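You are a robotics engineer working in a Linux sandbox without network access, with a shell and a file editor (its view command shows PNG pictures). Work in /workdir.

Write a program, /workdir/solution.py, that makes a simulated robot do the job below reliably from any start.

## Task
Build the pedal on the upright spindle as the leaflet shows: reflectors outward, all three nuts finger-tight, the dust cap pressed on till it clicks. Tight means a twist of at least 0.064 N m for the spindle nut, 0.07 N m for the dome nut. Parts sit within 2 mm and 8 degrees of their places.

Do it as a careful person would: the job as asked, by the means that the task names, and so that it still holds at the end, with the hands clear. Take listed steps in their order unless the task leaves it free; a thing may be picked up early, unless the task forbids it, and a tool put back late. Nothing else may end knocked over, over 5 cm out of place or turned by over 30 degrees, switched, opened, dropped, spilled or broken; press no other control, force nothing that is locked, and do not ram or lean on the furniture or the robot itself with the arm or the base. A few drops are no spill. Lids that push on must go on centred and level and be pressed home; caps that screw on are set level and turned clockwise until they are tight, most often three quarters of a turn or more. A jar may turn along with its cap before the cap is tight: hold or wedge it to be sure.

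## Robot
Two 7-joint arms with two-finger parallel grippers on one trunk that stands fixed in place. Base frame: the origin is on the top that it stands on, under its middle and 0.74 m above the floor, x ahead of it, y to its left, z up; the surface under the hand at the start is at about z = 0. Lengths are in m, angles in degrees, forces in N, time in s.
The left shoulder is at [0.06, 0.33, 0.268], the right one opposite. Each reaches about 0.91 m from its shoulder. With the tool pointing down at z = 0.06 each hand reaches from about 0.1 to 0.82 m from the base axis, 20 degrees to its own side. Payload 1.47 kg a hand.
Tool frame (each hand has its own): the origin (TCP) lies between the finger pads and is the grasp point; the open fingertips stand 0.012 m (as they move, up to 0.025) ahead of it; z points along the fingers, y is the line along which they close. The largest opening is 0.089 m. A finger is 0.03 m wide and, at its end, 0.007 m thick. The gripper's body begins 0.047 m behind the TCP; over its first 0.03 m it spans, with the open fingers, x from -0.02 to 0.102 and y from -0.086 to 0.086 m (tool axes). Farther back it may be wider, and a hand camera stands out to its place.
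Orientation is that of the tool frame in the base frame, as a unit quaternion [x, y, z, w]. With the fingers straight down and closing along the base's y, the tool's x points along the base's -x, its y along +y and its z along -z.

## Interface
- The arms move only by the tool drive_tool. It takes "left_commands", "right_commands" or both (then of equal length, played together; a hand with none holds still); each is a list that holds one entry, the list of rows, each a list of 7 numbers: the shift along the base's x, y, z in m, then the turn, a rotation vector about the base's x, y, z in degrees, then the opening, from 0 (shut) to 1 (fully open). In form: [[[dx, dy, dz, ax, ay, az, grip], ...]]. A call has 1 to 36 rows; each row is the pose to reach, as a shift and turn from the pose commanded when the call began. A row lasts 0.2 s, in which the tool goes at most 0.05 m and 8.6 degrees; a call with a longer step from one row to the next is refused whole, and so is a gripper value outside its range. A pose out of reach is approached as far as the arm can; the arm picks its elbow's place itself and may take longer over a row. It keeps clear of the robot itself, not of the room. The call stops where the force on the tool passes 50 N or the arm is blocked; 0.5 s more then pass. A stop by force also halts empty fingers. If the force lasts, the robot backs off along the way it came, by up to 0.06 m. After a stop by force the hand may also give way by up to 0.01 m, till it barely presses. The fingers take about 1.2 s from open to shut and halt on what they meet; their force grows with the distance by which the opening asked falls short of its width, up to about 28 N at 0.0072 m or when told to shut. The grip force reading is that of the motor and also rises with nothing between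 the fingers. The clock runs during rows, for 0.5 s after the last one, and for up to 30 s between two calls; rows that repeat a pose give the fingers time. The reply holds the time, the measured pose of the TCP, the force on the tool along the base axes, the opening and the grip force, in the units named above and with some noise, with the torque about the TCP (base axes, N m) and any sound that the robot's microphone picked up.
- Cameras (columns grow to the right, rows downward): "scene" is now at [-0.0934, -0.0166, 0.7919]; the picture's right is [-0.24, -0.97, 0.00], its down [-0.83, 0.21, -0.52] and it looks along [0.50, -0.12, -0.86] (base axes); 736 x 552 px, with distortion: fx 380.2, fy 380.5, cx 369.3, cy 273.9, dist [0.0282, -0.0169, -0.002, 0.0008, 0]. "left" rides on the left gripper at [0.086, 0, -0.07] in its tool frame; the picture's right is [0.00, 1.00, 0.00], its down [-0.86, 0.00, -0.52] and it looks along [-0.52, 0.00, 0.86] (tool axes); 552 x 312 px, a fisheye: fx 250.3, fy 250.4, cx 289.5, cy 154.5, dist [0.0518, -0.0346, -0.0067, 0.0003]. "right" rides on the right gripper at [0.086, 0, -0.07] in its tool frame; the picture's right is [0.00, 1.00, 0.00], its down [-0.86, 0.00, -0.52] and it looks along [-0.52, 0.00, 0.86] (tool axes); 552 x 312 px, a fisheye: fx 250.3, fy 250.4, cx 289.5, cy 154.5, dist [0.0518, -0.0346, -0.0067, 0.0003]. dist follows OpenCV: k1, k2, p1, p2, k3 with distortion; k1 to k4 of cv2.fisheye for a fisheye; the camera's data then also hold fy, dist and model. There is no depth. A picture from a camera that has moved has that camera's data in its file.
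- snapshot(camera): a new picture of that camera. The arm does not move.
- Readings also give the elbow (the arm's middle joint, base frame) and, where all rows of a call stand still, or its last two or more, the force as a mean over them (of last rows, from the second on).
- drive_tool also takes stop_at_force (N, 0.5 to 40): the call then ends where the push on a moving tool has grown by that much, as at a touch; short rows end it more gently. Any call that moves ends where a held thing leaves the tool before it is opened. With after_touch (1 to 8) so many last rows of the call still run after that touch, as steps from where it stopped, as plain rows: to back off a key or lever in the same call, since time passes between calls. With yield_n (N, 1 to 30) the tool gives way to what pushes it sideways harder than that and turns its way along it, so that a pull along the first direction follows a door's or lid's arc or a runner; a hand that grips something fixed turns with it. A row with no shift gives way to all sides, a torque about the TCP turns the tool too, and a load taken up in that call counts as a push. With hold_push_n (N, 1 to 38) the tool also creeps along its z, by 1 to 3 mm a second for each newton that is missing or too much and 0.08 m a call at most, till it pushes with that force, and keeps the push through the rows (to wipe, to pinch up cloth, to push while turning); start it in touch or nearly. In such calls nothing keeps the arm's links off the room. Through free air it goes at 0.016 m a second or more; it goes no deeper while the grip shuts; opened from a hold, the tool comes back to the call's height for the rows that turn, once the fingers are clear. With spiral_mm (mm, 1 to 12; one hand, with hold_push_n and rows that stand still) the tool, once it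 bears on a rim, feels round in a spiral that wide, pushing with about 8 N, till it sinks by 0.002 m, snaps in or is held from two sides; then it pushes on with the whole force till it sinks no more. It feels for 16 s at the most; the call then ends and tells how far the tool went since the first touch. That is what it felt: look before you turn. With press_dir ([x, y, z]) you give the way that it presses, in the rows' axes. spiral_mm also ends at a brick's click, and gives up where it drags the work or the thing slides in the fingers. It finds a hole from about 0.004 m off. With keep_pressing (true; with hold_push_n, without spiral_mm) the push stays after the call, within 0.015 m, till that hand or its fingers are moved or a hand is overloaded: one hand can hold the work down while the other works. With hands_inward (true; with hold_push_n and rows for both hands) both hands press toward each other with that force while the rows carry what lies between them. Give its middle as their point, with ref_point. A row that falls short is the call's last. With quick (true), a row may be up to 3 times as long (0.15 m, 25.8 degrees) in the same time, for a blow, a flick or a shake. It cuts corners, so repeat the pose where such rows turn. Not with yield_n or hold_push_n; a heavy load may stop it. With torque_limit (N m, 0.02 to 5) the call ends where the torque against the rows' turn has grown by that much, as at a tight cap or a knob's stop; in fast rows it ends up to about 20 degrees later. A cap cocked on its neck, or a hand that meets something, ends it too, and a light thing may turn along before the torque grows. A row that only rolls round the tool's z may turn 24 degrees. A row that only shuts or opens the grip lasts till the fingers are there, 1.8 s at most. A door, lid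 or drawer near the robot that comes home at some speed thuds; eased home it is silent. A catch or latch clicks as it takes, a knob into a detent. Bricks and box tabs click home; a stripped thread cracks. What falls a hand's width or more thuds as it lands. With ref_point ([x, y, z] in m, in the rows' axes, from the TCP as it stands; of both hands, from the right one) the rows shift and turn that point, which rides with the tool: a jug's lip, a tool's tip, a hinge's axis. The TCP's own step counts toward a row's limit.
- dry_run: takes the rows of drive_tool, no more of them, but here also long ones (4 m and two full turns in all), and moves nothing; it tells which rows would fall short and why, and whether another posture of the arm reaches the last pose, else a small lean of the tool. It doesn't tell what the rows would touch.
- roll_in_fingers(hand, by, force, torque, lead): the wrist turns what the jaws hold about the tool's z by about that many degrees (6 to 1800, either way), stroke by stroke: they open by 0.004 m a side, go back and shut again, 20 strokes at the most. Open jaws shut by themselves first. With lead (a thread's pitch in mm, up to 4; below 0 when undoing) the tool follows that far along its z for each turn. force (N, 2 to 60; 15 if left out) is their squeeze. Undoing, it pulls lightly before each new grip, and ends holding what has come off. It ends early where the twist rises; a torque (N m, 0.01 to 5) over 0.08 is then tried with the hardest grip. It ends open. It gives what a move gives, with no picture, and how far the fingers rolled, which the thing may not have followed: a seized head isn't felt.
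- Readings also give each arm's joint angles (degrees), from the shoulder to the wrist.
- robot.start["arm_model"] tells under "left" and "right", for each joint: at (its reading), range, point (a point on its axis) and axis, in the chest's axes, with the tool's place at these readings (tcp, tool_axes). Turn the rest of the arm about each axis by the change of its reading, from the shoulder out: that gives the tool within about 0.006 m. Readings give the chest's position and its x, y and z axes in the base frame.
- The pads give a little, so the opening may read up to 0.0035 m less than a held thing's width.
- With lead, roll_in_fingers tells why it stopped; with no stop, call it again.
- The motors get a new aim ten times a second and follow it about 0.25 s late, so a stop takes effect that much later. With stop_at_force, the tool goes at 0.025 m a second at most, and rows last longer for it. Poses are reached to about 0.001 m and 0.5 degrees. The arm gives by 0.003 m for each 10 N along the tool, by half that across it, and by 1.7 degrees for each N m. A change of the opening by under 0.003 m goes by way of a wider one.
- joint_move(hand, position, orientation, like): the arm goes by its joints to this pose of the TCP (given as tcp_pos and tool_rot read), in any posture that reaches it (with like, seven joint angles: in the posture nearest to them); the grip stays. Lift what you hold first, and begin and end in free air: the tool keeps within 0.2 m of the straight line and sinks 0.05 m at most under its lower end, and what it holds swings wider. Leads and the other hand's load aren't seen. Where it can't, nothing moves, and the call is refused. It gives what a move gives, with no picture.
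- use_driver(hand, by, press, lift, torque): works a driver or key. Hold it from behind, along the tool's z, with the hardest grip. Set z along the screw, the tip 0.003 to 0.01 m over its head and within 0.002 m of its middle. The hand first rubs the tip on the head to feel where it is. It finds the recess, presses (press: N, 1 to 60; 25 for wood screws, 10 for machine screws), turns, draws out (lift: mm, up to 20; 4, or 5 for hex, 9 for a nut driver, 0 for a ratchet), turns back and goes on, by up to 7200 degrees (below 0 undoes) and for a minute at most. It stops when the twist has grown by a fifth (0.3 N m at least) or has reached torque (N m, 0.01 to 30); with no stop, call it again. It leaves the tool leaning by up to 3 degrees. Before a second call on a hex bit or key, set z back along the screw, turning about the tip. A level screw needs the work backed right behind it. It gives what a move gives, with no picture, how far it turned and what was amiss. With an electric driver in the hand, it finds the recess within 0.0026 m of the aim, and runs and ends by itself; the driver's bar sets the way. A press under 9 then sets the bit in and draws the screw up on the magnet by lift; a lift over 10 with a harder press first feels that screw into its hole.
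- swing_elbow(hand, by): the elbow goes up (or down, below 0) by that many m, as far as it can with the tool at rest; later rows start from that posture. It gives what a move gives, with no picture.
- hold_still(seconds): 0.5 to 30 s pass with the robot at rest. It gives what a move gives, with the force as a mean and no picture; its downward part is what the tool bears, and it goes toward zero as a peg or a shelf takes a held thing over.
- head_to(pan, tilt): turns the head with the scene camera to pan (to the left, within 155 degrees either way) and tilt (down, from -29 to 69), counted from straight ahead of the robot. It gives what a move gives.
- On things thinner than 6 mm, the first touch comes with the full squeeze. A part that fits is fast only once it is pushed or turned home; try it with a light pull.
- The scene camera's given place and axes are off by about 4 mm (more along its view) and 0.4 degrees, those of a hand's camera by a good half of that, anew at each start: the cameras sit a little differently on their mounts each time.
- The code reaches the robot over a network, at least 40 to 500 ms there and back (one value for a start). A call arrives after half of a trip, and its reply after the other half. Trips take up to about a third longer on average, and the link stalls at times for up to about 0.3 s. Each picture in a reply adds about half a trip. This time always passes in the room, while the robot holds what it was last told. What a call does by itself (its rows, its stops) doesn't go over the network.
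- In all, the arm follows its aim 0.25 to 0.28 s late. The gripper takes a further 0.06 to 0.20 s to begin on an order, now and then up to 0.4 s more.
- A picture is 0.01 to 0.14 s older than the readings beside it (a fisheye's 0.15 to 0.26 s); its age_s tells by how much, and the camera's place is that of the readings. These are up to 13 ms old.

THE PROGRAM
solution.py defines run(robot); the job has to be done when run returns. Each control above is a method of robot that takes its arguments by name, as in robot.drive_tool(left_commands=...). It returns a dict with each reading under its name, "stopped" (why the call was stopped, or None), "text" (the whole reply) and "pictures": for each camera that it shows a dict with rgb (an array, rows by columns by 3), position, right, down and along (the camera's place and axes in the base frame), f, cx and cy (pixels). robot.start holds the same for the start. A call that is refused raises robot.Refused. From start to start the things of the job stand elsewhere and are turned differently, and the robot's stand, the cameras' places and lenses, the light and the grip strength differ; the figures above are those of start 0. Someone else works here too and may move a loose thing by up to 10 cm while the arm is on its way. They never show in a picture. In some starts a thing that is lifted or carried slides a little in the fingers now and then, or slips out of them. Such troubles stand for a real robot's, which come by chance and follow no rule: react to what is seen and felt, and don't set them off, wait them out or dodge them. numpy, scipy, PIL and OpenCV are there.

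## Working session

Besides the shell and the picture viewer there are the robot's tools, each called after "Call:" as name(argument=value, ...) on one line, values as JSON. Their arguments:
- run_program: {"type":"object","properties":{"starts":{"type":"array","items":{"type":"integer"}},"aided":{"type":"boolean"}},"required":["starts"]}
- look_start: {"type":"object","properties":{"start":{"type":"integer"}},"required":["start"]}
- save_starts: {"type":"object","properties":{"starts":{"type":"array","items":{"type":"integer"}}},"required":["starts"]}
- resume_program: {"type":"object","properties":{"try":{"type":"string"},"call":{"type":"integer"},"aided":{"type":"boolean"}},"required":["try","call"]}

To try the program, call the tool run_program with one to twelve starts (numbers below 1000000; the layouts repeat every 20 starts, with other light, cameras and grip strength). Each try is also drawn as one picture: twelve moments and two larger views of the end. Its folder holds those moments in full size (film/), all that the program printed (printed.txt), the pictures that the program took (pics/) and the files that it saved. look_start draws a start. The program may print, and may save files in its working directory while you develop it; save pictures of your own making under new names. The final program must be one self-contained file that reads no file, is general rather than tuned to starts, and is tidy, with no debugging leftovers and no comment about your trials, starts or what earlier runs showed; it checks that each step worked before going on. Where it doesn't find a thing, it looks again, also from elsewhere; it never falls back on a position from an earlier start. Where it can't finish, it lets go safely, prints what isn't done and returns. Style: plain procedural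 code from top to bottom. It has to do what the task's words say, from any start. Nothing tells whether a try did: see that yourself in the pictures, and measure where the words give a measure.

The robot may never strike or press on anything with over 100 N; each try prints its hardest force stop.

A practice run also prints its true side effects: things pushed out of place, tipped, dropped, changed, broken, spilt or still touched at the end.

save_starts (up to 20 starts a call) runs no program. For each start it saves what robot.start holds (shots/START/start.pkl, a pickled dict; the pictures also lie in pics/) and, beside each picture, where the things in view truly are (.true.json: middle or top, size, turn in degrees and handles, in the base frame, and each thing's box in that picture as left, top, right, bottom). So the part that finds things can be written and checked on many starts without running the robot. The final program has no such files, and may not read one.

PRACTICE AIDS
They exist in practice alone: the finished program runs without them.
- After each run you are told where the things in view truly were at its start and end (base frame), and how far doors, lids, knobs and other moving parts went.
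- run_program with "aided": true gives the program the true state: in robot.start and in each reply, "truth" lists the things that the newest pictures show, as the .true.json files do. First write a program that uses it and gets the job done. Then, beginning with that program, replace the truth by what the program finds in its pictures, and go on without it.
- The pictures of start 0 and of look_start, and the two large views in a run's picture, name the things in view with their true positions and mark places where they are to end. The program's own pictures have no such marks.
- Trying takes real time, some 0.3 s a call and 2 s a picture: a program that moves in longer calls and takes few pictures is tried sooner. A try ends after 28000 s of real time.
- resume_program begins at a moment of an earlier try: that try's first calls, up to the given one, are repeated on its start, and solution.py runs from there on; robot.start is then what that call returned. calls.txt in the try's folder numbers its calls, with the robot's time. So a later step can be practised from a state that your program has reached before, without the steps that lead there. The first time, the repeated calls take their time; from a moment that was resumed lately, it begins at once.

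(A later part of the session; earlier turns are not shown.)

```bash
cd /workdir; ls runs/035_start10 | head -20; ls runs/035_start10 | wc -l; cat dev/show.sh; cat dev/log.py; cat dev/inject.py dev/plan.py; df -h . | tail -1; free -g
```

```text
calls.txt
film.png
log.txt
maps021.pkl
maps041.pkl
maps115.pkl
maps141.pkl
maps164.pkl
maps398.pkl
printed.txt
solution.py
view000.pkl
view001.pkl
view002.pkl
view003.pkl
view004.pkl
view005.pkl
view006.pkl
view007.pkl
view008.pkl
419
#!/bin/bash
# show.sh run_start from to
awk -v a=${2:-0} -v b=${3:-99999} '($1+0>=a && $1+0<=b) || $1+0==0' /workdir/runs/$1/log.txt | grep -v "> *{} *{'stops so far': '[^']*'} " | sed -e "s/{'stops so far': '[^']*'}//" -e 's/  */ /g' -e 's/\[ /[/g' -e "s/{'stop_at_force': \([0-9.]*\)}/f\1/" -e 's/true-bel/tb/' -e 's/ force b* *z/ z/' | cut -c1-${4:-190}


# ======================================================== DEV LOGGING
import pickle, time, copy, traceback, os
np.set_printoptions(linewidth=220, suppress=True, precision=1)
D = SimpleNamespace(stack=[], n=0, truth=[], t0=time.time(), tone=0, cap=2700)
TN={'end plate':'pedal end plate','barrel':'pedal barrel','tread':'rubber tread','reflector':'amber reflector','washer':'brass washer'}
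_print=print
LOG=open('log.txt','w')
def P(*a): _print('%6.1f'%arm.reading['time_s'], ' '*len(D.stack), *a, file=LOG, flush=True)
def print(*a): P('PRINT',*a); _print('%.0f'%arm.reading['time_s'],*a,flush=True)
def tru(name, near):
    c=[t for t in D.truth if t['name']==TN.get(name,name)]
    if not c: return ''
    t=min(c,key=lambda t:np.linalg.norm(np.array(t['centre'])*1000-near))
    return 'true-bel %s yaw %s tilt %s'%(np.round(np.array(t['centre'])*1000-near,1),t['yaw'],t['tilt'])
def mid(shape,pose): return apply(pose,(shape.corners.min(0)+shape.corners.max(0))/2)
def heldinfo():
    h=arm.held
    if not h: return ''
    p=measured()@h.in_hand
    return 'foot %s %s'%(p[:3,3],tru(h.kind.name,mid(h.kind.shape,p)))
class Spy:
    def __init__(s,r): s.r=r; s.start=r.start; s.Refused=r.Refused
    def __getattr__(s,n):
        def f(**k):
            if time.time()-D.t0>D.cap: raise SystemError('dev time cap')
            r=getattr(s.r,n)(**k)
            if r.get('truth'): D.truth=r['truth']
            if n=='snapshot': D.pic=r['pictures']['right']
            elif n=='dry_run':
                if 'right hand would fall short' in r: P('   dry:',r['right hand would fall short'][:130])
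            else:
                extra={a:b for a,b in r.items() if not a.startswith(('left','right','chest','head','text','time','truth','pict','stopped','arm_model','stops'))}
                opts={a:b for a,b in k.items() if not a.endswith('commands') and a not in('hand','press_dir')}
                if r['stopped'] or extra or 'hold_push_n' in k or n!='drive_tool' or getattr(D,'verbose',0):
                    old=arm.reading; before=measured()[:3,3]; arm.reading=r
                    P('  >',n if n!='drive_tool' else '',opts,(r['stopped'] or '').replace('(right hand): the force on the tool changed','force').replace('stopped in ','')[:(13 if 'force on the tool changed' in (r['stopped'] or '') else 90)],extra or '','z %.1f'%measured()[2,3],'side',(measured()[:3,3]-before)[:2],'F',r['right_ft_force'],'T',r['right_wrist_torque'],'gap %.1f'%gap(),heldinfo())
                    arm.reading=old
            return r
        return f
def plain(p): return dict(kind=p.kind.name,rest=[r is getattr(p,'rest',p.kind.rests[0]) for r in p.kind.rests].index(True),**{k:getattr(p,k) for k in('pose','seat','in_hand','gap') if hasattr(p,k)},point=p.grip.point if hasattr(p,'grip') else None)
def wrapf(name,after=None,show=True):
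    f=globals()[name]
    def g(*a,**k):
        if show: P(name,*[x for x in a if isinstance(x,(str,int,float))])
        D.stack.append(name)
        try: r=f(*a,**k)
        except Trouble as e: P('TROUBLE',e) if not getattr(e,'said',0) else 0; e.said=1; raise
        finally: D.stack.pop()
        if after: after(r,*a,**k)
        return r
    g.__name__=name
    globals()[name]=g
def after_look(v):
    pickle.dump(dict(pic=D.pic,tool=v.tool,gap=v.opening,stack=list(D.stack),mount=camera.mount,offset=camera.offset,level=0.0,table=camera.table_colour,truth=D.truth,time=arm.reading['time_s'],
        held=plain(arm.held) if arm.held else None,parts=[plain(p) for p in room.parts],built=[plain(p) for p in room.built],stand=room.stand,pedal=room.pedal,leaflets=room.leaflets,holders=[(o.kind.name,p) for s,p,o in room.holders]),open('view%03d.pkl'%D.n,'wb'))
    D.n+=1
wrapf('look',after_look,False)
def restno(p): return ['','L','L2'][[r is p.rest for r in p.kind.rests].index(True)]
def after_survey(r):
    P('mount',camera.mount[:3,3],'offset',camera.offset,'stand',room.stand[:3,3],'yaw %.1f'%bearing(room.stand[:3,0]),'leaflets',len(room.leaflets),'real %d cpu %d'%(time.time()-D.t0,time.process_time()))
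    P('; '.join('%s %d %d %.2f %s'%(p.kind.name,*middle_of(p)[:2],p.match,restno(p)) for p in room.parts))
    pickle.dump((room.boards,room.clutter),open('maps%03d.pkl'%D.n,'wb'))
wrapf('survey',after_survey)
wrapf('take_stock',after_survey)
_drive=drive
def drive(poses,openings=None,**k):
    was=arm.opening; r=_drive(poses,openings,**k)
    if openings and openings[-1]==0 and was>0 and 'pick' in D.stack: P('  shut gap %.1f'%gap(),'z %.1f'%measured()[2,3],r or '',arm.reading['right_gripper_force'])
    return r
wrapf('look_closely',lambda r,p:P(' close',p.kind.name,'views',D.n-(len(r) if r else 3),'n',len(r or ()),'NOT THERE' if not r else '',middle_of(p),'yaw %.0f'%bearing(p.pose[:3,0]),restno(p),'tilt %.0f'%np.degrees(np.arccos(min(1,(p.pose@inverse(p.rest.pose))[2,2]))),'match %.2f'%p.match,tru(p.kind.name,middle_of(p))),False)
wrapf('best_grip',lambda g,*a:P(' grip',None if g is None else 'yaw %.0f lean %.0f point %s roll %.0f clear %s'%(hand_yaw(g.pose),hand_lean(g.pose),g.point,wrist_roll_at(g.pose),clearances(obstacles(a[0]),apply(g.pose,load_points(g.width+FINGER_ROOM))))),False)
wrapf('pick',lambda r,*a:P(' picked gap %.1f'%gap(),'lean',turn_between(a[0].rest.pose,turn(z=-bearing((a[0].pose@inverse(a[0].rest.pose))[:3,0]))@a[0].pose)[:2],heldinfo()),False)
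_ts=tone_shown
def tone_shown(*a): D.tone=_ts(*a); return D.tone
wrapf('see_seat',lambda r,p,count=2:P(' seat view',D.n-count,p.kind.name,'THERE' if r else 'ABSENT','pedal %.1f'%bearing(room.pedal[:3,0]),apply(room.pedal,[0,0,119])[:2]-room.stand[:2,3],'match %.2f tone %.2f raised %.1f turned %.1f off'%(getattr(p,'match',0),D.tone,p.raised,getattr(p,'turned',0)),(inverse(room.pedal@p.seat)@p.pose)[:2,3],tru(p.kind.name,mid(p.kind.shape,p.pose))),False)
_sh=see_held
def see_held(v):
    old=arm.held.in_hand; m=_sh(v); new=arm.held.in_hand
    P('  held view',D.n-1,'%.2f'%m,'d',new[:3,3]-old[:3,3],'rot',turn_between(old,new),heldinfo()); return m
wrapf('find_way_in',lambda r,p,*a,**k:P(' in',foot_of_held()-p,heldinfo()),False)
wrapf('slide_down',lambda r,*a,**k:P(' slid',heldinfo()),False)
wrapf('push_down',lambda r,*a:P(' pushed %.1f'%r))
for n in ('search','put_down','drag','square_pedal','turn_by','shake_barrel','free_hand','clear_round_spindle'): wrapf(n)
for n in [n for n in globals() if n.startswith(('fit_','mend_'))]: wrapf(n)
STEPS=[(a,c,globals()[f.__name__],globals()[m.__name__]) for a,c,f,m in STEPS]
_drive2=drive
def drive(poses,openings=None,**k):
    r=_drive2(poses,openings,**k)
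    if 'torque_limit' in k:
        D.strokes=getattr(D,'strokes',0)+1
        if r or D.strokes%8==0:
            T=arm.reading['right_wrist_torque'];F=arm.reading['right_ft_force']; g=gap(); axis=apply(measured(),[0,0,20])
            if D.truth: look()
            P('  stroke',D.strokes,'F',F,'T',T,'gap %.1f'%g,tru('dome nut',axis),'| barrel',tru('barrel',apply(room.pedal,[0,0,77.7])))
    return r
_run=run
def run(robot):
    try: _run(Spy(robot))
    except Exception: print(traceback.format_exc()[-900:])
    print('END real %d cpu %d'%(time.time()-D.t0,time.process_time()))

# ======================================================== DEV: let each part fall once on its way
D.dropped=set(); D.rng=np.random.default_rng()
_travel=travel
def travel(goal):
    import inspect
    key=len(room.built)
    if arm.held and inspect.stack()[1].function=='carry_over' and key not in D.dropped and key in D.drop:
        D.dropped.add(key)
        poses=route(obstacles(),goal)
        far=[i for i,p in enumerate(poses) if np.linalg.norm((p-goal)[:2,3])>25] or [0]
        k=int(D.rng.integers(1,max(far)+2)); name=arm.held.kind.name; g=gap(); arm.held=None
        poses=poses[:k+3]
        drive(poses,[0]*min(k-1,len(poses)-1)+[g+14]*(len(poses)-min(k-1,len(poses)-1)))
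        P('INJECT',name,'at',measured()[:3,3])
        raise Dropped('dropped '+name)
    return _travel(goal)
SKIP=()
_carry=carry_out
def carry_out(name,side,*a):
    n=len(room.built)
    try: _carry(name,side,*a)
    except Trouble as e:
        print('STEP FAILED',name,e,[ (t['centre'],t['yaw'],t['tilt']) for t in D.truth if t['name']==TN.get(name,name)])
        if name in('barrel','tread','end plate'): raise
        free_hand(); room.built.append(SimpleNamespace(kind=KINDS[name],seat=seat_of(name,side)))
_ts2=take_stock
def take_stock():
    seen={}; l=globals()['look']
    def lk():
        v=l()
        for t in D.truth:
            if t['name'] in [TN.get(k,k) for k in KINDS] and np.hypot(*(np.array(t['centre'][:2])*1000-room.stand[:2,3]))>1 : seen[t['name'],tuple(t['centre'])]=t
        return v
    globals()['look']=lk
    try: _ts2()
    finally: globals()['look']=l
    name=STEPS[len(room.built)][0]
    P('TRUTH',[(np.round(np.array(t['centre'])*1000),t['yaw'],t['tilt']) for t in seen.values() if t['name']==TN.get(name,name)])

KEYS={0: (0.35, -0.3, 0.38), 1: (0.34, -0.19, 0.35), 2: (0.38, -0.4, 0.38), 3: (0.38, -0.41, 0.36), 4: (0.39, -0.37, 0.31), 5: (0.33, -0.39, 0.4), 6: (0.34, -0.31, 0.39), 7: (0.38, -0.42, 0.31), 8: (0.37, -0.28, 0.36), 9: (0.07, -0.73, 0.36), 10: (0.43, -0.33, 0.36), 11: (0.38, -0.27, 0.35), 12: (0.46, -0.48, 0.33), 13: (0.36, -0.44, 0.35), 14: (0.36, -0.29, 0.33), 15: (0.35, -0.18, 0.4), 16: (0.35, -0.3, 0.34), 17: (0.33, -0.33, 0.39), 18: (0.33, -0.45, 0.39), 19: (0.37, -0.52, 0.33)}
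_run2=run
def run(robot):
    global STEPS,square_pedal,is_latched
    n=min(KEYS,key=lambda n:np.linalg.norm(np.array(KEYS[n])-robot.start['right_tcp_pos']))
    steps,drop=PLANS[n]
    STEPS=[STEPS[i] for i in steps]; D.drop=[steps.index(i) for i in drop]
    if 9 not in steps: square_pedal=lambda:0
    if 12 not in steps: is_latched=lambda:True
    _run2(robot)
A=([0,1,2,3,4,12],[0,1,2,3,4,12]); B=([0,1,2,5,6,7,8,9],[1,5,7,8,9])
PLANS={13:A,10:A,8:B,11:B}
/dev/vda        252G  7.0G   75G   9% /
               total        used        free      shared  buff/cache   available
Mem:               3           0           2           0           1           3
Swap:              0           0           0
```

```bash
cd /workdir; cat runs/035_start10/printed.txt | cut -c1-200; dev/show.sh 035_start10 0 1400 150 | grep -v "held view\|^ *[0-9.]* *> f" | head -150
```

```text
177 Trying again: dropped large bearing.
372 Trying again: the hand can't get at the large bearing.
398 Trying again: the hand can't get at the large bearing.
423 Trying again: the hand can't get at the large bearing.
616 Trying again: the hand can't get at the large bearing.
639 Trying again: the hand can't get at the large bearing.
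661 Trying again: the hand can't get at the large bearing.
665 STEP FAILED large bearing the large bearing could not be fitted [([0.144, 0.034, 0.013], -83.0, 0)]
715 Trying again: dropped barrel.
880 Trying again: a finger met something beside the barrel.
920 Trying again: the barrel slipped out of the fingers.
1107 Trying again: the robot refused a call (it found no way there; nothing moved).
1446 Trying again: the fingers missed the small bearing.
1477 Trying again: a finger met something beside the small bearing.
1516 Trying again: the fingers missed the small bearing.
1552 Trying again: the fingers missed the small bearing.
1585 Trying again: the fingers missed the small bearing.
1621 Trying again: the fingers missed the small bearing.
1650 Trying again: the fingers missed the small bearing.
1650 Trying again: the small bearing could not be picked up.
1689 Trying again: the fingers missed the small bearing.
1723 Trying again: the fingers missed the small bearing.
1756 Trying again: the fingers missed the small bearing.
1791 Trying again: the fingers missed the small bearing.
1826 Trying again: the fingers missed the small bearing.
1858 Trying again: the fingers missed the small bearing.
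1892 Trying again: the fingers missed the small bearing.
1892 Trying again: the small bearing could not be picked up.
1929 Trying again: the fingers missed the small bearing.
1965 Trying again: the fingers missed the small bearing.
1999 Trying again: the fingers missed the small bearing.
2031 Trying again: the fingers missed the small bearing.
2065 Trying again: the fingers missed the small bearing.
2099 Trying again: the fingers missed the small bearing.
2140 Trying again: the fingers missed the small bearing.
2140 Trying again: the small bearing could not be picked up.
2182 Trying again: the fingers missed the small bearing.
2225 Trying again: the fingers missed the small bearing.
2262 Trying again: the fingers missed the small bearing.
2299 Trying again: the fingers missed the small bearing.
2350 Trying again: the fingers missed the small bearing.
2402 Trying again: the fingers missed the small bearing.
2436 Trying again: the fingers missed the small bearing.
2436 Trying again: the small bearing could not be picked up.
2479 Trying again: the fingers missed the small bearing.
2518 Trying again: the fingers missed the small bearing.
2562 Trying again: the fingers missed the small bearing.
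2597 Trying again: the fingers missed the small bearing.
2640 Trying again: the fingers missed the small bearing.
2679 Trying again: the fingers missed the small bearing.
2721 Trying again: the fingers missed the small bearing.
2721 Trying again: the small bearing could not be picked up.
2759 Trying again: the fingers missed the small bearing.
2791 Trying again: the fingers missed the small bearing.
2836 Trying again: the fingers missed the small bearing.
2874 Trying again: the fingers missed the small bearing.
2911 Trying again: the fingers missed the small bearing.
2950 Trying again: the fingers missed the small bearing.
2990 Trying again: the fingers missed the small bearing.
2990 Trying again: the small bearing could not be picked up.
3018 Trying again: the small bearing is not where it was.
3059 Trying again: the fingers missed the small bearing.
3098 Trying again: the fingers missed the small bearing.
3128 Trying again: the small bearing is not where it was.
3163 Trying again: the fingers missed the small bearing.
3201 Trying again: the fingers missed the small bearing.
3241 Trying again: a finger met something beside the small bearing.
3241 Trying again: the small bearing could not be picked up.
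3248 STEP FAILED small bearing the small bearing could not be fitted [([0.112, -0.002, 0.018], -27.0, 90)]
3283 Trying again: dropped washer.
3405  views_from_above(SURVEY)
  File "solution.py", line 1274, in views_from_above
    drive(way_across(arm.aim, hand_pose([x, y, FREE_HEIGHT], yaw)))
    ~~~~~^^^^^^^^^^^^^^^^^^^^^^^^^^^^^^^^^^^^^^^^^^^^^^^^^^^^^^^^^^
  File "solution.py", line 2302, in drive
    r=_drive2(poses,openings,**k)
  File "solution.py", line 2281, in drive
    was=arm.opening; r=_drive(poses,openings,**k)
                       ~~~~~~^^^^^^^^^^^^^^^^^^^^
  File "solution.py", line 175, in drive
    arm.reading = ask("drive_tool", right_commands=[rows], **options)
                  ~~~^^^^^^^^^^^^^^^^^^^^^^^^^^^^^^^^^^^^^^^^^^^^^^^^
  File "solution.py", line 101, in ask
    reply = getattr(arm.robot, control)(**arguments)
  File "solution.py", line 2239, in f
    if time.time()-D.t0>D.cap: raise SystemError('dev time cap')
                               ^^^^^^^^^^^^^^^^^^^^^^^^^^^^^^^^^
SystemError: dev time cap

3405 END real 2700 cpu 578
 2.8 survey
 105.3 mount [1.5 1.7 -1.2] offset [-0.5 -0.5 0.3] stand [248.1 -80. 0. ] yaw -0.0 leaflets 2 real 168 cpu 55
 105.3 end plate 220 -277 1.07 ; barrel 339 18 1.11 ; tread 385 -80 1.15 ; tread 73 -189 0.90 ; dust cap 332 -90 1.12 ; reflector 275 -246 1.03 ; refl
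 105.3 clear_round_spindle
 105.3 fit_large_bearing
 153.9 close large bearing views 21 n 3 [95.4 58.3 25. ] yaw 0 tilt 0 match 1.67 tb [-0.4 -0.3 -0. ] yaw -80.0 tilt 0
 153.9 grip yaw -150 lean -12 point [0. 0. 17.5] roll 28 clear [6, 1]
 171.5 shut gap 22.0 z 45.3 19.7
 174.8 picked gap 22.0 lean [0. 0.] foot [96.2 57.4 109.2] tb [-0.2 -0.4 -0.2] yaw -79.0 tilt 0
 177.3 > {} {'heard': 'thud'} z 178.0 side [90.4 -61.1] F [-0.4, 0.9, 0.0] T [0.02, 0.0, 0.01] gap 35.7 
 177.3 INJECT large bearing at [189.4 -2.1 178. ]
 177.3 TROUBLE dropped large bearing
 177.3 PRINT Trying again: dropped large bearing.
 177.3 free_hand
 179.6 take_stock
 255.4 mount [1.5 1.7 -1.2] offset [-0.5 -0.5 0.3] stand [248.1 -80. 0. ] yaw -0.0 leaflets 2 real 286 cpu 88
 255.4 end plate 220 -277 1.07 ; barrel 339 18 1.11 ; tread 385 -80 1.15 ; tread 73 -189 0.90 ; dust cap 332 -90 1.12 ; reflector 275 -246 1.03 ; refl
 255.4 TRUTH [(array([144., 34., 13.]), -83.0, 0)]
 255.4 clear_round_spindle
 255.4 fit_large_bearing
 290.6 > swing_elbow {'by': 0.3} z 297.9 side [0.1 0.2] F [-0.6, -1.2, -0.7] T [0.02, -0.02, 0.03] gap 88.9 
 300.4 > swing_elbow {'by': 0.3} z 228.2 side [0.1 0. ] F [1.1, -0.3, -0.3] T [-0.03, 0.0, -0.01] gap 88.9 
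 307.7 close large bearing views 41 n 0 NOT THERE [112.3 -691.6 21. ] yaw 139 L tilt 0 match 0.89 tb [31.7 725.6 -8. ] yaw -83.0 tilt 0
 307.7 search
 372.4 close large bearing views 49 n 6 [-27.7 -759.5 25. ] yaw -178 L tilt 4 match 0.60 tb [171.7 793.5 -12. ] yaw -83.0 tilt 0
 372.4 grip None
 372.4 grip None
 372.4 grip None
 372.4 grip None
 372.4 drag
 372.4 TROUBLE the hand can't get at the large bearing
 372.4 PRINT Trying again: the hand can't get at the large bearing.
 372.4 free_hand
 378.3 clear_round_spindle
 378.3 fit_large_bearing
 398.1 close large bearing views 55 n 3 [-27.7 -759.5 24.7] yaw -153 L tilt 5 match 0.60 tb [171.7 793.5 -11.7] yaw -83.0 tilt 0
 398.1 grip None
 398.1 grip None
 398.1 grip None
 398.1 grip None
 398.1 drag
 398.1 TROUBLE the hand can't get at the large bearing
 398.1 PRINT Trying again: the hand can't get at the large bearing.
 398.1 free_hand
 403.4 clear_round_spindle
 403.4 fit_large_bearing
 423.1 close large bearing views 58 n 3 [-27.7 -759.3 25.2] yaw 172 L tilt 5 match 0.60 tb [171.7 793.3 -12.2] yaw -83.0 tilt 0
 423.1 grip None
 423.1 grip None
 423.1 grip None
 423.1 grip None
 423.1 drag
 423.1 TROUBLE the hand can't get at the large bearing
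 423.1 PRINT Trying again: the hand can't get at the large bearing.
 423.1 free_hand
 428.3 clear_round_spindle
 428.3 fit_large_bearing
 468.3 close large bearing views 64 n 0 NOT THERE [-27.7 -759.3 25.2] yaw 172 L tilt 5 match 0.60 tb [171.7 793.3 -12.2] yaw -83.0 tilt 0
 468.3 search
 540.7 close large bearing views 75 n 0 NOT THERE [-26.3 -760.9 9.8] yaw -31 L tilt 15 match 0.60 tb [170.3 794.9 3.2] yaw -83.0 tilt 0
 540.7 search
 616.1 close large bearing views 83 n 6 [24.3 -730.5 11. ] yaw -178 L tilt 0 match 0.68 tb [119.7 764.5 2. ] yaw -83.0 tilt 0
 616.1 grip None
 616.1 grip None
 616.1 grip None
 616.1 grip None
 616.1 drag
 616.1 TROUBLE the hand can't get at the large bearing
 616.1 PRINT Trying again: the hand can't get at the large bearing.
 616.1 free_hand
 620.0 clear_round_spindle
 620.0 fit_large_bearing
 639.4 close large bearing views 89 n 3 [24.5 -734.4 11. ] yaw -177 L tilt 0 match 0.61 tb [119.5 768.4 2. ] yaw -83.0 tilt 0
 639.4 grip None
 639.4 grip None
 639.4 grip None
 639.4 grip None
 639.4 drag
 639.4 TROUBLE the hand can't get at the large bearing
 639.4 PRINT Trying again: the hand can't get at the large bearing.
 639.4 free_hand
 643.3 clear_round_spindle
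 643.3 fit_large_bearing
 661.1 close large bearing views 92 n 3 [24.6 -733.8 11. ] yaw -176 L tilt 0 match 0.70 tb [119.4 767.8 2. ] yaw -83.0 tilt 0
 661.1 grip None
 661.1 grip None
 661.1 grip None
 661.1 grip None
 661.1 drag
 661.1 TROUBLE the hand can't get at the large bearing
 661.1 PRINT Trying again: the hand can't get at the large bearing.
 661.1 free_hand
 664.9 PRINT STEP FAILED large bearing the large bearing could not be fitted [([0.144, 0.034, 0.013], -83.0, 0)]
 664.9 free_hand
 666.7 fit_barrel
 691.4 > joint_move {'position': [0.26571669633697653, -0.07331821784716594, 0.40027368995596024], 'orientation': [0.9398975476624887, 0.3414548710598
 695.2 close barrel views 95 n 3 [339. 18.8 41.7] yaw 35 tilt 0 match 1.22 tb [-0. 0.2 0.3] yaw 35.0 tilt 0
 695.2 grip yaw -145 lean -0 point [0. 0. 8.] roll 17 clear [6, 6]
 708.6 shut gap 20.9 z 75.3 19.4
 711.7 picked gap 20.9 lean [0. 0.] foot [338.2 18.3 19.2] tb [0.6 0.6 0. ] yaw 35.0 tilt 0
 715.4 > {} {'heard': 'thud'} z 228.2 side [-90.6 -98.4] F [-0.3, -0.1, 0.2] T [-0.01, -0.01, 0.0] gap 34.4 
 715.4 INJECT barrel at [248.3 -79.7 228.2]
 715.4 TROUBLE dropped barrel
 715.4 PRINT Trying again: dropped barrel.
 715.4 free_hand
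 717.4 take_stock
 788.1 mount [1.5 1.7 -1.2] offset [-0.5 -0.5 0.3] stand [248.1 -80. 0. ] yaw -0.0 leaflets 2 real 759 cpu 239
 788.1 end plate 220 -277 1.07 ; tread 385 -80 1.15 ; tread 73 -189 0.90 ; dust cap 332 -90 1.12 ; reflector 274 -310 0.94 ; washer 154 69 1.11 ; spin
 788.1 TRUTH [(array([389., 29., 13.]), 153.0, 93)]
 835.8 close barrel views 115 n 3 [388.6 27.8 12.7] yaw 153 L tilt 0 match 0.85 tb [0.4 1.2 0.3] yaw 153.0 tilt 93
 835.8 fit_barrel
 854.3 > swing_elbow {'by': 0.3} z 88.2 side [-0.5 0. ] F [-0.6, -0.3, 0.1] T [-0.01, -0.03, -0.01] gap 88.3 
 855.2 close barrel views 118 n 3 [388.7 27.9 12.7] yaw 153 L tilt 0 match 0.78 tb [0.3 1.1 0.3] yaw 153.0 tilt 93
 855.2 grip None
 855.2 grip yaw 63 lean -15 point [-12. 0. 12.8] roll 169 clear [4, 6]
 879.9 TROUBLE a finger met something beside the barrel
 879.9 PRINT Trying again: a finger met something beside the barrel.
 892.6 close barrel views 122 n 3 [387.2 25.4 12.7] yaw 153 L tilt 0 match 0.83 tb [0.8 0.6 0.3] yaw 153.0 tilt 93
 892.6 grip None
 892.6 grip yaw 63 lean -30 point [7. 0. 12.8] roll 168 clear [3, 6]
 916.3 shut gap 63.0 z 25.4 20.1
 919.9 > {} row 1 (right hand): the held thing left the tool; the commanded pose is now the measured o z 88.1 side [0.8 0.5] F [-0.3, 1.2, 0.3] T [-0.
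 919.9 TROUBLE the barrel slipped out of the fingers
 919.9 PRINT Trying again: the barrel slipped out of the fingers.
 919.9 free_hand
 921.9 take_stock
 997.9 mount [1.5 1.7 -1.2] offset [-0.5 -0.5 0.3] stand [248.1 -80. 0. ] yaw -0.0 leaflets 2 real 980 cpu 344
 997.9 end plate 220 -277 1.07 ; tread 385 -80 1.15 ; tread 73 -189 0.90 ; dust cap 332 -90 1.12 ; reflector 274 -310 0.94 ; washer 154 69 1.11 ; spin
 997.9 TRUTH [(array([382., 61., 13.]), 133.0, 93)]
1041.7 > swing_elbow {'by': 0.3} z 89.7 side [0. 0.1] F [0.6, -0.2, 0.0] T [-0.01, -0.01, 0.01] gap 88.8 
1047.3 close barrel views 141 n 3 [381.3 60.2 12.7] yaw 133 L tilt 0 match 0.84 tb [0.7 0.8 0.3] yaw 133.0 tilt 93
1047.3 fit_barrel
1066.7 close barrel views 144 n 3 [381.5 60.4 12.7] yaw 133 L tilt 0 match 0.84 tb [0.5 0.6 0.3] yaw 133.0 tilt 93
1066.7 grip None
1066.7 grip yaw 43 lean -0 point [-7. 0. 12.8] roll -166 clear [6, 6]
1092.8 shut gap 62.9 z 26.2 19.4
1095.8 picked gap 62.9 lean [0. -0.] foot [350.5 32.3 48.2] tb [1.1 1.1 -0.1] yaw 133.0 tilt 93
1095.8 put_down 0.0
1106.9 TROUBLE the robot refused a call (it found no way there; nothing moved)
1106.9 PRINT Trying again: the robot refused a call (it found no way there; nothing moved).
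1106.9 free_hand
1108.0 put_down
1112.9 TROUBLE the robot refused a call (it found no way there; nothing moved)
1114.2 > {} {'heard': 'thud'} z 400.4 side [0.4 0.1] F [0.7, 0.1, 0.1] T [0.0, 0.03, 0.01] gap 71.9 
1115.7 take_stock
1188.7 mount [1.5 1.7 -1.2] offset [-0.5 -0.5 0.3] stand [248.1 -80. 0. ] yaw -0.0 leaflets 2 real 1184 cpu 435
1188.7 end plate 220 -277 1.07 ; tread 385 -80 1.15 ; tread 73 -189 0.90 ; dust cap 332 -90 1.12 ; reflector 274 -310 0.94 ; washer 154 69 1.11 ; spin
1188.7 TRUTH [(array([276., -745., 13.]), 88.0, 93)]
1229.8 > joint_move {'position': [0.2320605117848467, -0.6111946217959089, 0.4007160542671373], 'orientation': [0.8658009887591497, 0.5003876658771041
1249.3 close barrel views 164 n 3 [277.4 -745.3 12.7] yaw -92 L tilt 0 match 0.78 tb [-1.4 0.3 0.3] yaw 88.0 tilt 93
```

View /workdir/runs/035_start10/film.png

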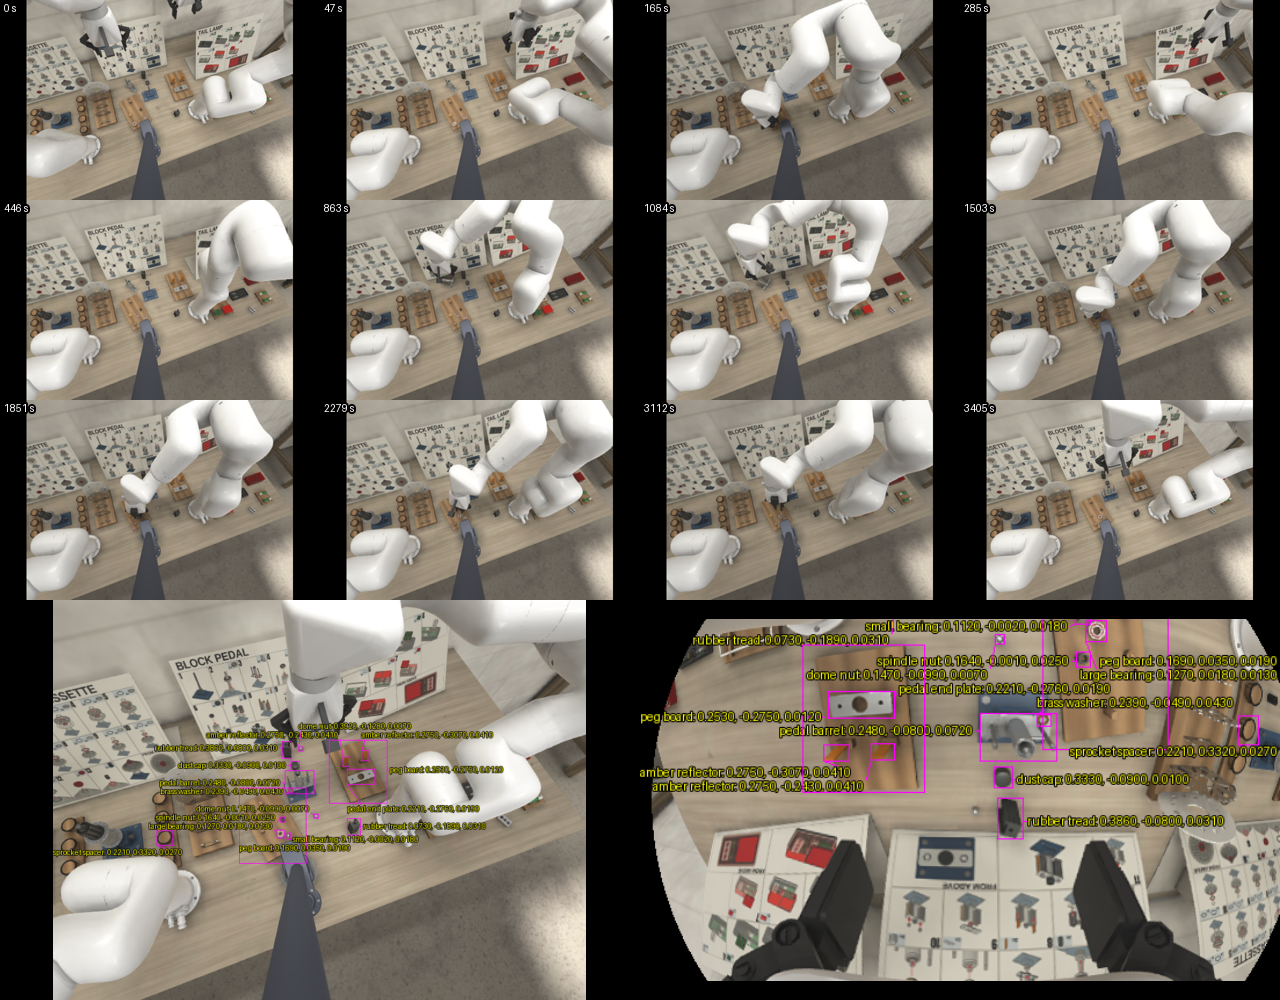

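```bash
cd /workdir; dev/show.sh 035_start8 700 3000 135 | grep -v "held view\|^ *[0-9.]* *> f\|swing_elbow\|mount\|end plate [0-9-]* [0-9-]* [0-9.]* *;\|grip None" | head -130
```

```text
 718.5 close tread views 94 n 3 [168.8 16.4 12. ] yaw 141 L tilt 0 match 1.16 tb [0.2 0.6 0. ] yaw 94.0 tilt 90
 718.5 grip yaw -90 lean 45 point [-3. 0. 14.9] roll -19 clear [6, 5]
 747.7 shut gap 24.2 z 29.3 28.1
 751.0 picked gap 24.2 lean [-0. 0.] foot [169. 47.5 34.4] tb [-0.1 0.5 0.6] yaw 130.0 tilt 90
 751.0 put_down -90
 751.0 dry: row 10, 11, 12, 13, 14 (row 10: joint 1 at its end (1 is at the shoulder); short by 0.001 m and 4.0 degrees; no clear postu
 762.7 > joint_move {'position': [0.22387003817066392, -0.04295554285041417, 0.39971102138678993], 'orientation': [0.653105045984521, 0
 790.4 close tread views 100 n 3 [162.4 -161.8 31. ] yaw 90 tilt 0 match 1.15 tb [-0.4 -0.2 -0. ] yaw 90.0 tilt 180
 790.4 grip yaw -270 lean -0 point [0. 0. 13.9] roll 139 clear [6, 6]
 805.3 shut gap 24.2 z 65.2 27.8
 808.6 picked gap 24.2 lean [-0. -0.] foot [163.6 -161.4 20.3] tb [0.4 -0.6 -0.3] yaw 90.0 tilt 180
 823.5 in [-1. 0.3 -5.6] foot [347.4 -100.8 111.9] tb [-0.5 0. 0.1] yaw 90.0 tilt 180
 922.2 TROUBLE the tread sticks on its way down
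 922.2 PRINT Trying again: the tread sticks on its way down.
 922.2 free_hand
 924.6 put_down
 938.5 fit_tread
 953.8 close tread views 108 n 3 [470.6 -105.5 12. ] yaw 115 L tilt 0 match 1.17 tb [0.4 0.5 0. ] yaw 98.0 tilt 90
 953.8 grip yaw -172 lean 15 point [0. 0. 14.9] roll 15 clear [6, 6]
 969.0 shut gap 24.1 z 30.8 27.7
 972.5 picked gap 24.1 lean [0. 0.] foot [441.3 -110.2 33.6] tb [-0.1 0. -0.6] yaw 98.0 tilt 90
 972.5 put_down 0.0
 972.5 dry: row 17 (row 17: the arm would meet the robot's body; short by 0.02 m and 0.0 degrees; no clear posture reaches the last pos
1005.2 close tread views 114 n 3 [292.4 -396.3 12. ] yaw 159 L tilt 0 match 1.19 tb [0.6 0.3 -0. ] yaw 0.0 tilt 90
1005.2 dry: row 8, 9, 10, 11, 12 (row 8: joint 4 at its end (1 is at the shoulder); short by 0.004 m and 8.0 degrees; another posture o
1005.2 grip yaw -180 lean -0 point [0. 0. 10.] roll -3 clear [6, 6]
1019.4 shut gap 62.3 z 25.7 27.7
1022.7 picked gap 62.3 lean [-0. 0.] foot [292.2 -365.5 31.4] tb [0.9 -0.6 0.5] yaw 0.0 tilt 90
1022.7 put_down 0.0
1022.7 dry: row 7, 8, 9, 10, 11, 12, 13, 14, 15, 16 (row 7: the arm would meet the robot's body; short by 0.006 m and 8.0 degrees; anot
1041.2 dry: row 6, 7 (row 6: the arm would meet the robot's body; short by 0.0 m and 6.0 degrees; another posture of the arm reaches th
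1041.2 dry: row 6, 7, 10, 11, 12, 13 (row 6: the arm would meet the robot's body; short by 0.0 m and 7.0 degrees; another posture of th
1041.2 dry: row 6, 7, 10, 11, 12, 13 (row 6: the arm would meet the robot's body; short by 0.0 m and 8.0 degrees; another posture of th
1041.2 dry: row 6, 7, 10, 11, 12, 13 (row 6: the arm would meet the robot's body; short by 0.0 m and 8.0 degrees; another posture of th
1041.2 dry: row 6, 7, 10, 11, 12, 13, 19, 20 (row 6: the arm would meet the robot's body; short by 0.0 m and 8.0 degrees; another postu
1041.2 dry: row 6, 7, 10, 11, 12, 13, 18, 19, 20 (row 6: the arm would meet the robot's body; short by 0.0 m and 8.0 degrees; another p
1041.2 dry: row 6, 7, 10, 11, 12, 13, 18, 19, 20 (row 6: the arm would meet the robot's body; short by 0.0 m and 8.0 degrees; another p
1041.2 dry: row 6, 7, 10, 11, 12, 13, 18, 19, 20, 22, 24 (row 6: the arm would meet the robot's body; short by 0.0 m and 8.0 degrees; a
1041.2 dry: row 7, 8, 9, 10 (row 7: the arm would meet the robot's body; short by 0.005 m and 10.0 degrees; another posture of the arm 
1041.2 dry: row 6, 7, 10, 11, 12, 13, 18, 19, 20 (row 6: the arm would meet the robot's body; short by 0.0 m and 8.0 degrees; another p
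1041.2 dry: row 6, 7, 10, 11, 12, 13, 18, 19, 20, 22, 24 (row 6: the arm would meet the robot's body; short by 0.0 m and 8.0 degrees; a
1041.2 dry: row 6, 7, 10, 11, 12, 13, 18, 19, 20 (row 6: the arm would meet the robot's body; short by 0.0 m and 8.0 degrees; another p
1041.2 dry: row 13, 14, 15, 16, 17 (row 13: the arm would meet the robot's body; short by 0.0 m and 10.0 degrees; another posture of th
1055.0 close tread views 120 n 3 [132.9 -156.7 12. ] yaw -61 L tilt 0 match 1.18 tb [0.1 0.7 0. ] yaw -60.0 tilt 90
1055.0 grip yaw 30 lean 45 point [-3. 0. 14.9] roll -140 clear [6, 6]
1069.9 > joint_move {'position': [0.2107502858912383, -0.03571610951223168, 0.40008762532944653], 'orientation': [-0.2380484674759458, 
1092.1 shut gap 23.9 z 28.6 27.7
1095.6 picked gap 23.9 lean [0. 0.] foot [159.1 -141.2 32.7] tb [-0.3 -0.3 0.4] yaw -60.0 tilt 90
1095.6 put_down -90
1095.6 dry: row 15, 16, 18 (row 15: joint 4 at its end (1 is at the shoulder); short by 0.006 m and 2.0 degrees; another posture of the
1095.6 dry: row 7, 8, 9, 10, 11, 12, 13, 14, 15, 16, 17, 18, 19, 20, 21, 22, 23, 24, 26, 27, 32 (row 7: the arm would meet the robot's 
1129.2 close tread views 126 n 3 [260.4 -370.4 31. ] yaw 179 tilt 0 match 1.16 tb [-0.4 0.4 -0. ] yaw 180.0 tilt 180
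1129.2 grip yaw -181 lean -0 point [0. 0. 13.9] roll -19 clear [6, 6]
1143.9 shut gap 24.0 z 66.8 28.1
1147.2 picked gap 24.0 lean [0. 0.] foot [260.7 -369.7 21.3] tb [0.3 -0.3 -0.3] yaw 180.0 tilt 180
1172.4 in [-0.7 -1.1 -4.7] foot [347.6 -102.2 112.8] tb [0.3 -0.7 -0.8] yaw 90.0 tilt 179
1252.7 slid foot [347.3 -100.3 48.5] tb [-0.3 -0.6 -0.5] yaw 90.0 tilt 179
1275.5 in [0.2 -0.8 -2.8] foot [348.3 -101.9 46.3] tb [-0.5 -0. -0.3] yaw 89.0 tilt 179
1287.7 seat view 133 tread THERE pedal 89.8 [0.1 -0.9] match 0.88 tone 2.05 raised 0.0 turned -0.5 off [-0.1 0. ] tb [-0.2 0.1 -0.5] ya
1287.7 fit_tread
1303.5 close tread views 135 n 3 [172.6 12.1 31. ] yaw 120 tilt 0 match 1.16 tb [0.4 -0.1 -0. ] yaw 120.0 tilt 180
1303.5 grip yaw -60 lean -0 point [0. 0. 13.9] roll -58 clear [6, 6]
1322.0 shut gap 24.3 z 67.7 28.3
1325.2 picked gap 24.3 lean [0. 0.] foot [172.7 11.9 20.5] tb [-0.4 -0. 0.5] yaw 120.0 tilt 179
1344.8 in [-0.4 -0.5 -4.1] foot [347.5 -160.4 113.5] tb [-0.5 -0.7 -0.5] yaw -90.0 tilt 180
1382.9 slid foot [346.1 -159.7 47.1] tb [-0.1 -0.4 -0.1] yaw -91.0 tilt 180
1395.4 seat view 142 tread THERE pedal 86.9 [-0.2 -1.1] match 0.83 tone 2.29 raised -0.7 turned 2.5 off [-0.3 -0.3] tb [0.2 -0.4 0.3] y
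1395.4 fit_reflector
1408.6 seat view 144 tread THERE pedal 86.5 [-0.1 -0.7] match 0.88 tone 2.40 raised -0.1 turned 0.0 off [-0. -0.1] tb [-0.5 -0.1 -0.3] 
1424.3 close reflector views 147 n 3 [378.5 -243.5 40.5] yaw 162 tilt 0 match 1.29 tb [0.5 0.5 0.5] yaw -18.0 tilt 0
1424.3 grip yaw -108 lean -0 point [0. 0. 17.4] roll -61 clear [6, 6]
1439.0 shut gap 2.6 z 80.5 25.2
1442.3 picked gap 2.6 lean [0.2 -0.4] foot [378.8 -244.7 38.7] tb [-0. 0.7 -0.2] yaw -19.0 tilt 0
1445.1 INJECT reflector at [376.8 -202.4 198.5]
1445.1 TROUBLE dropped reflector
1445.1 PRINT Trying again: dropped reflector.
1445.1 free_hand
1447.5 take_stock
1521.6 TRUTH [(array([358., -305., 41.]), -18.0, 0), (array([378., -232., 55.]), -9.0, 0)]
1521.6 fit_reflector
1543.8 seat view 167 tread THERE pedal 86.7 [-0.1 -0.6] match 0.89 tone 2.46 raised -0.5 turned 0.0 off [-0.1 0.1] tb [-0.1 -0.2 0. ] y
1559.2 close reflector views 170 n 3 [357.9 -304.5 40.5] yaw 160 tilt 0 match 1.25 tb [0.1 -0.5 0.5] yaw -18.0 tilt 0
1559.2 grip yaw 70 lean 0 point [0. 0. 17.4] roll 105 clear [6, 6]
1576.2 shut gap 3.2 z 81.3 24.9
1580.2 picked gap 3.2 lean [0.2 -0.1] foot [355.2 -305.1 38.9] tb [0.6 0.1 0.6] yaw -20.0 tilt 0
1604.1 in [-1.3 -0.8 -5.4] foot [348.4 -94.1 102.6] tb [0.7 0.1 -0.1] yaw 87.0 tilt 0
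1608.8 slid foot [350. -94.4 73.1] tb [0.1 0.4 -0.6] yaw 87.0 tilt 0
1621.0 seat view 177 reflector THERE pedal 86.2 [-0.4 -1.2] match 1.07 tone 2.03 raised -0.5 turned -0.1 off [0.5 0. ] tb [-0.1 0.3 -0.
1621.0 fit_reflector
1634.8 seat view 179 tread THERE pedal 86.5 [-0.1 -1.2] match 0.92 tone 2.19 raised -0.2 turned 2.3 off [-0.3 -0. ] tb [0. -0. -0.3] ya
1649.0 close reflector views 182 n 3 [377.4 -233.2 54.9] yaw 171 tilt 0 match 1.33 tb [-0.4 0.2 0.1] yaw -10.0 tilt 0
1649.0 grip yaw 81 lean 0 point [0. 0. 17.4] roll 106 clear [6, 6]
1670.4 shut gap 3.0 z 95.3 25.3
1673.7 picked gap 3.0 lean [0. 0.] foot [377.1 -234.4 38.9] tb [-0.1 0.4 -0.4] yaw -9.0 tilt 0
1676.4 INJECT reflector at [369.9 -218. 109.3]
1676.4 TROUBLE dropped reflector
1676.4 PRINT Trying again: dropped reflector.
1676.4 free_hand
1678.8 take_stock
1759.7 TRUTH [(array([350., -93., 76.]), 87.0, 0), (array([377., -234., 55.]), -9.0, 0)]
1759.7 fit_reflector
1781.7 seat view 202 tread THERE pedal 86.8 [-0.1 -1. ] match 0.91 tone 2.42 raised -0.2 turned 2.3 off [0. -0.3] tb [0.3 0.1 -0.4] yaw
1796.5 close reflector views 205 n 3 [377.3 -234.5 54.7] yaw 171 tilt 0 match 1.31 tb [-0.3 0.5 0.3] yaw -9.0 tilt 0
1796.5 grip yaw -99 lean -0 point [0. 0. 17.4] roll -48 clear [6, 6]
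1815.4 shut gap 2.9 z 96.2 24.6
1818.7 picked gap 2.9 lean [0.2 -0.2] foot [376.5 -235.1 39.2] tb [-0.5 -0. 0.3] yaw -10.0 tilt 0
1941.2 TROUBLE the reflector finds no way on
1941.2 PRINT Trying again: the reflector finds no way on.
1941.2 free_hand
1943.2 put_down
1948.6 > {} row 9 (right hand): the held thing left the tool; the commanded pose is now the measured o {'heard': 'thud'} z 221.2 side [
1948.6 TROUBLE the reflector slipped out of the fingers
1952.3 take_stock
2031.1 TRUTH [(array([350., -93., 76.]), 86.0, 0), (array([157., 40., 2.]), 85.0, 90)]
2031.1 fit_reflector
2057.4 seat view 230 tread THERE pedal 85.9 [-0.2 0.3] match 0.92 tone 2.40 raised -0.4 turned 2.6 off [-0.5 -0.3] tb [0.7 0.4 -0.3] ya
2075.7 close reflector views 233 n 3 [156.9 39.3 1.5] yaw 29 L tilt 0 match 1.77 tb [0.1 0.7 0.5] yaw 85.0 tilt 90
2075.7 grip yaw -5 lean 45 point [-14. 0. 22.] roll -92 clear [4, 6]
2097.5 picked gap 15.6 lean [1.7 -0.3] foot [125.8 41.3 21.6] tb [0.8 0.3 0.1] yaw 125.0 tilt 90
2169.4 in [0.5 0.7 -4.5] foot [345.6 -165.9 103.8] tb [0.4 -2. 0.7] yaw -93.0 tilt 175
2173.1 slid foot [345.4 -166.9 94.2] tb [-0.4 -2. 0.3] yaw -93.0 tilt 174
2186.6 seat view 241 reflector ABSENT pedal 85.5 [0.1 0.9] match 0.27 tone 2.40 raised 1.2 turned 2.4 off [-0.5 -0.2] tb [6.1 73.9 -2.3
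2206.8 seat view 243 reflector ABSENT pedal 85.2 [0. 0.7] match 0.28 tone 2.40 raised 2.9 turned 7.6 off [-0.7 -0.1] tb [6.3 74.1 -4.1]
2206.8 take_stock
2285.5 TRUTH [(array([351., -92., 76.]), 86.0, 0), (array([275., -163., 2.]), -142.0, 90)]
2285.5 fit_reflector
2314.8 seat view 262 tread THERE pedal 85.3 [0. 1.] match 0.87 tone 2.41 raised -0.2 turned 1.7 off [-0.5 -0.2] tb [-0.4 0.6 -0.4] yaw 
2338.1 close reflector views 265 n 3 [274.9 -163.4 1.5] yaw 151 L tilt 0 match 1.86 tb [0.1 0.4 0.5] yaw -142.0 tilt 90
2338.1 drag
2356.0 > {'hold_push_n': 3} z 27.3 side [-20.4 -0.1] F [1.7, 0.4, 2.3] T [0.04, -0.03, 0.01] gap 0.0 
```

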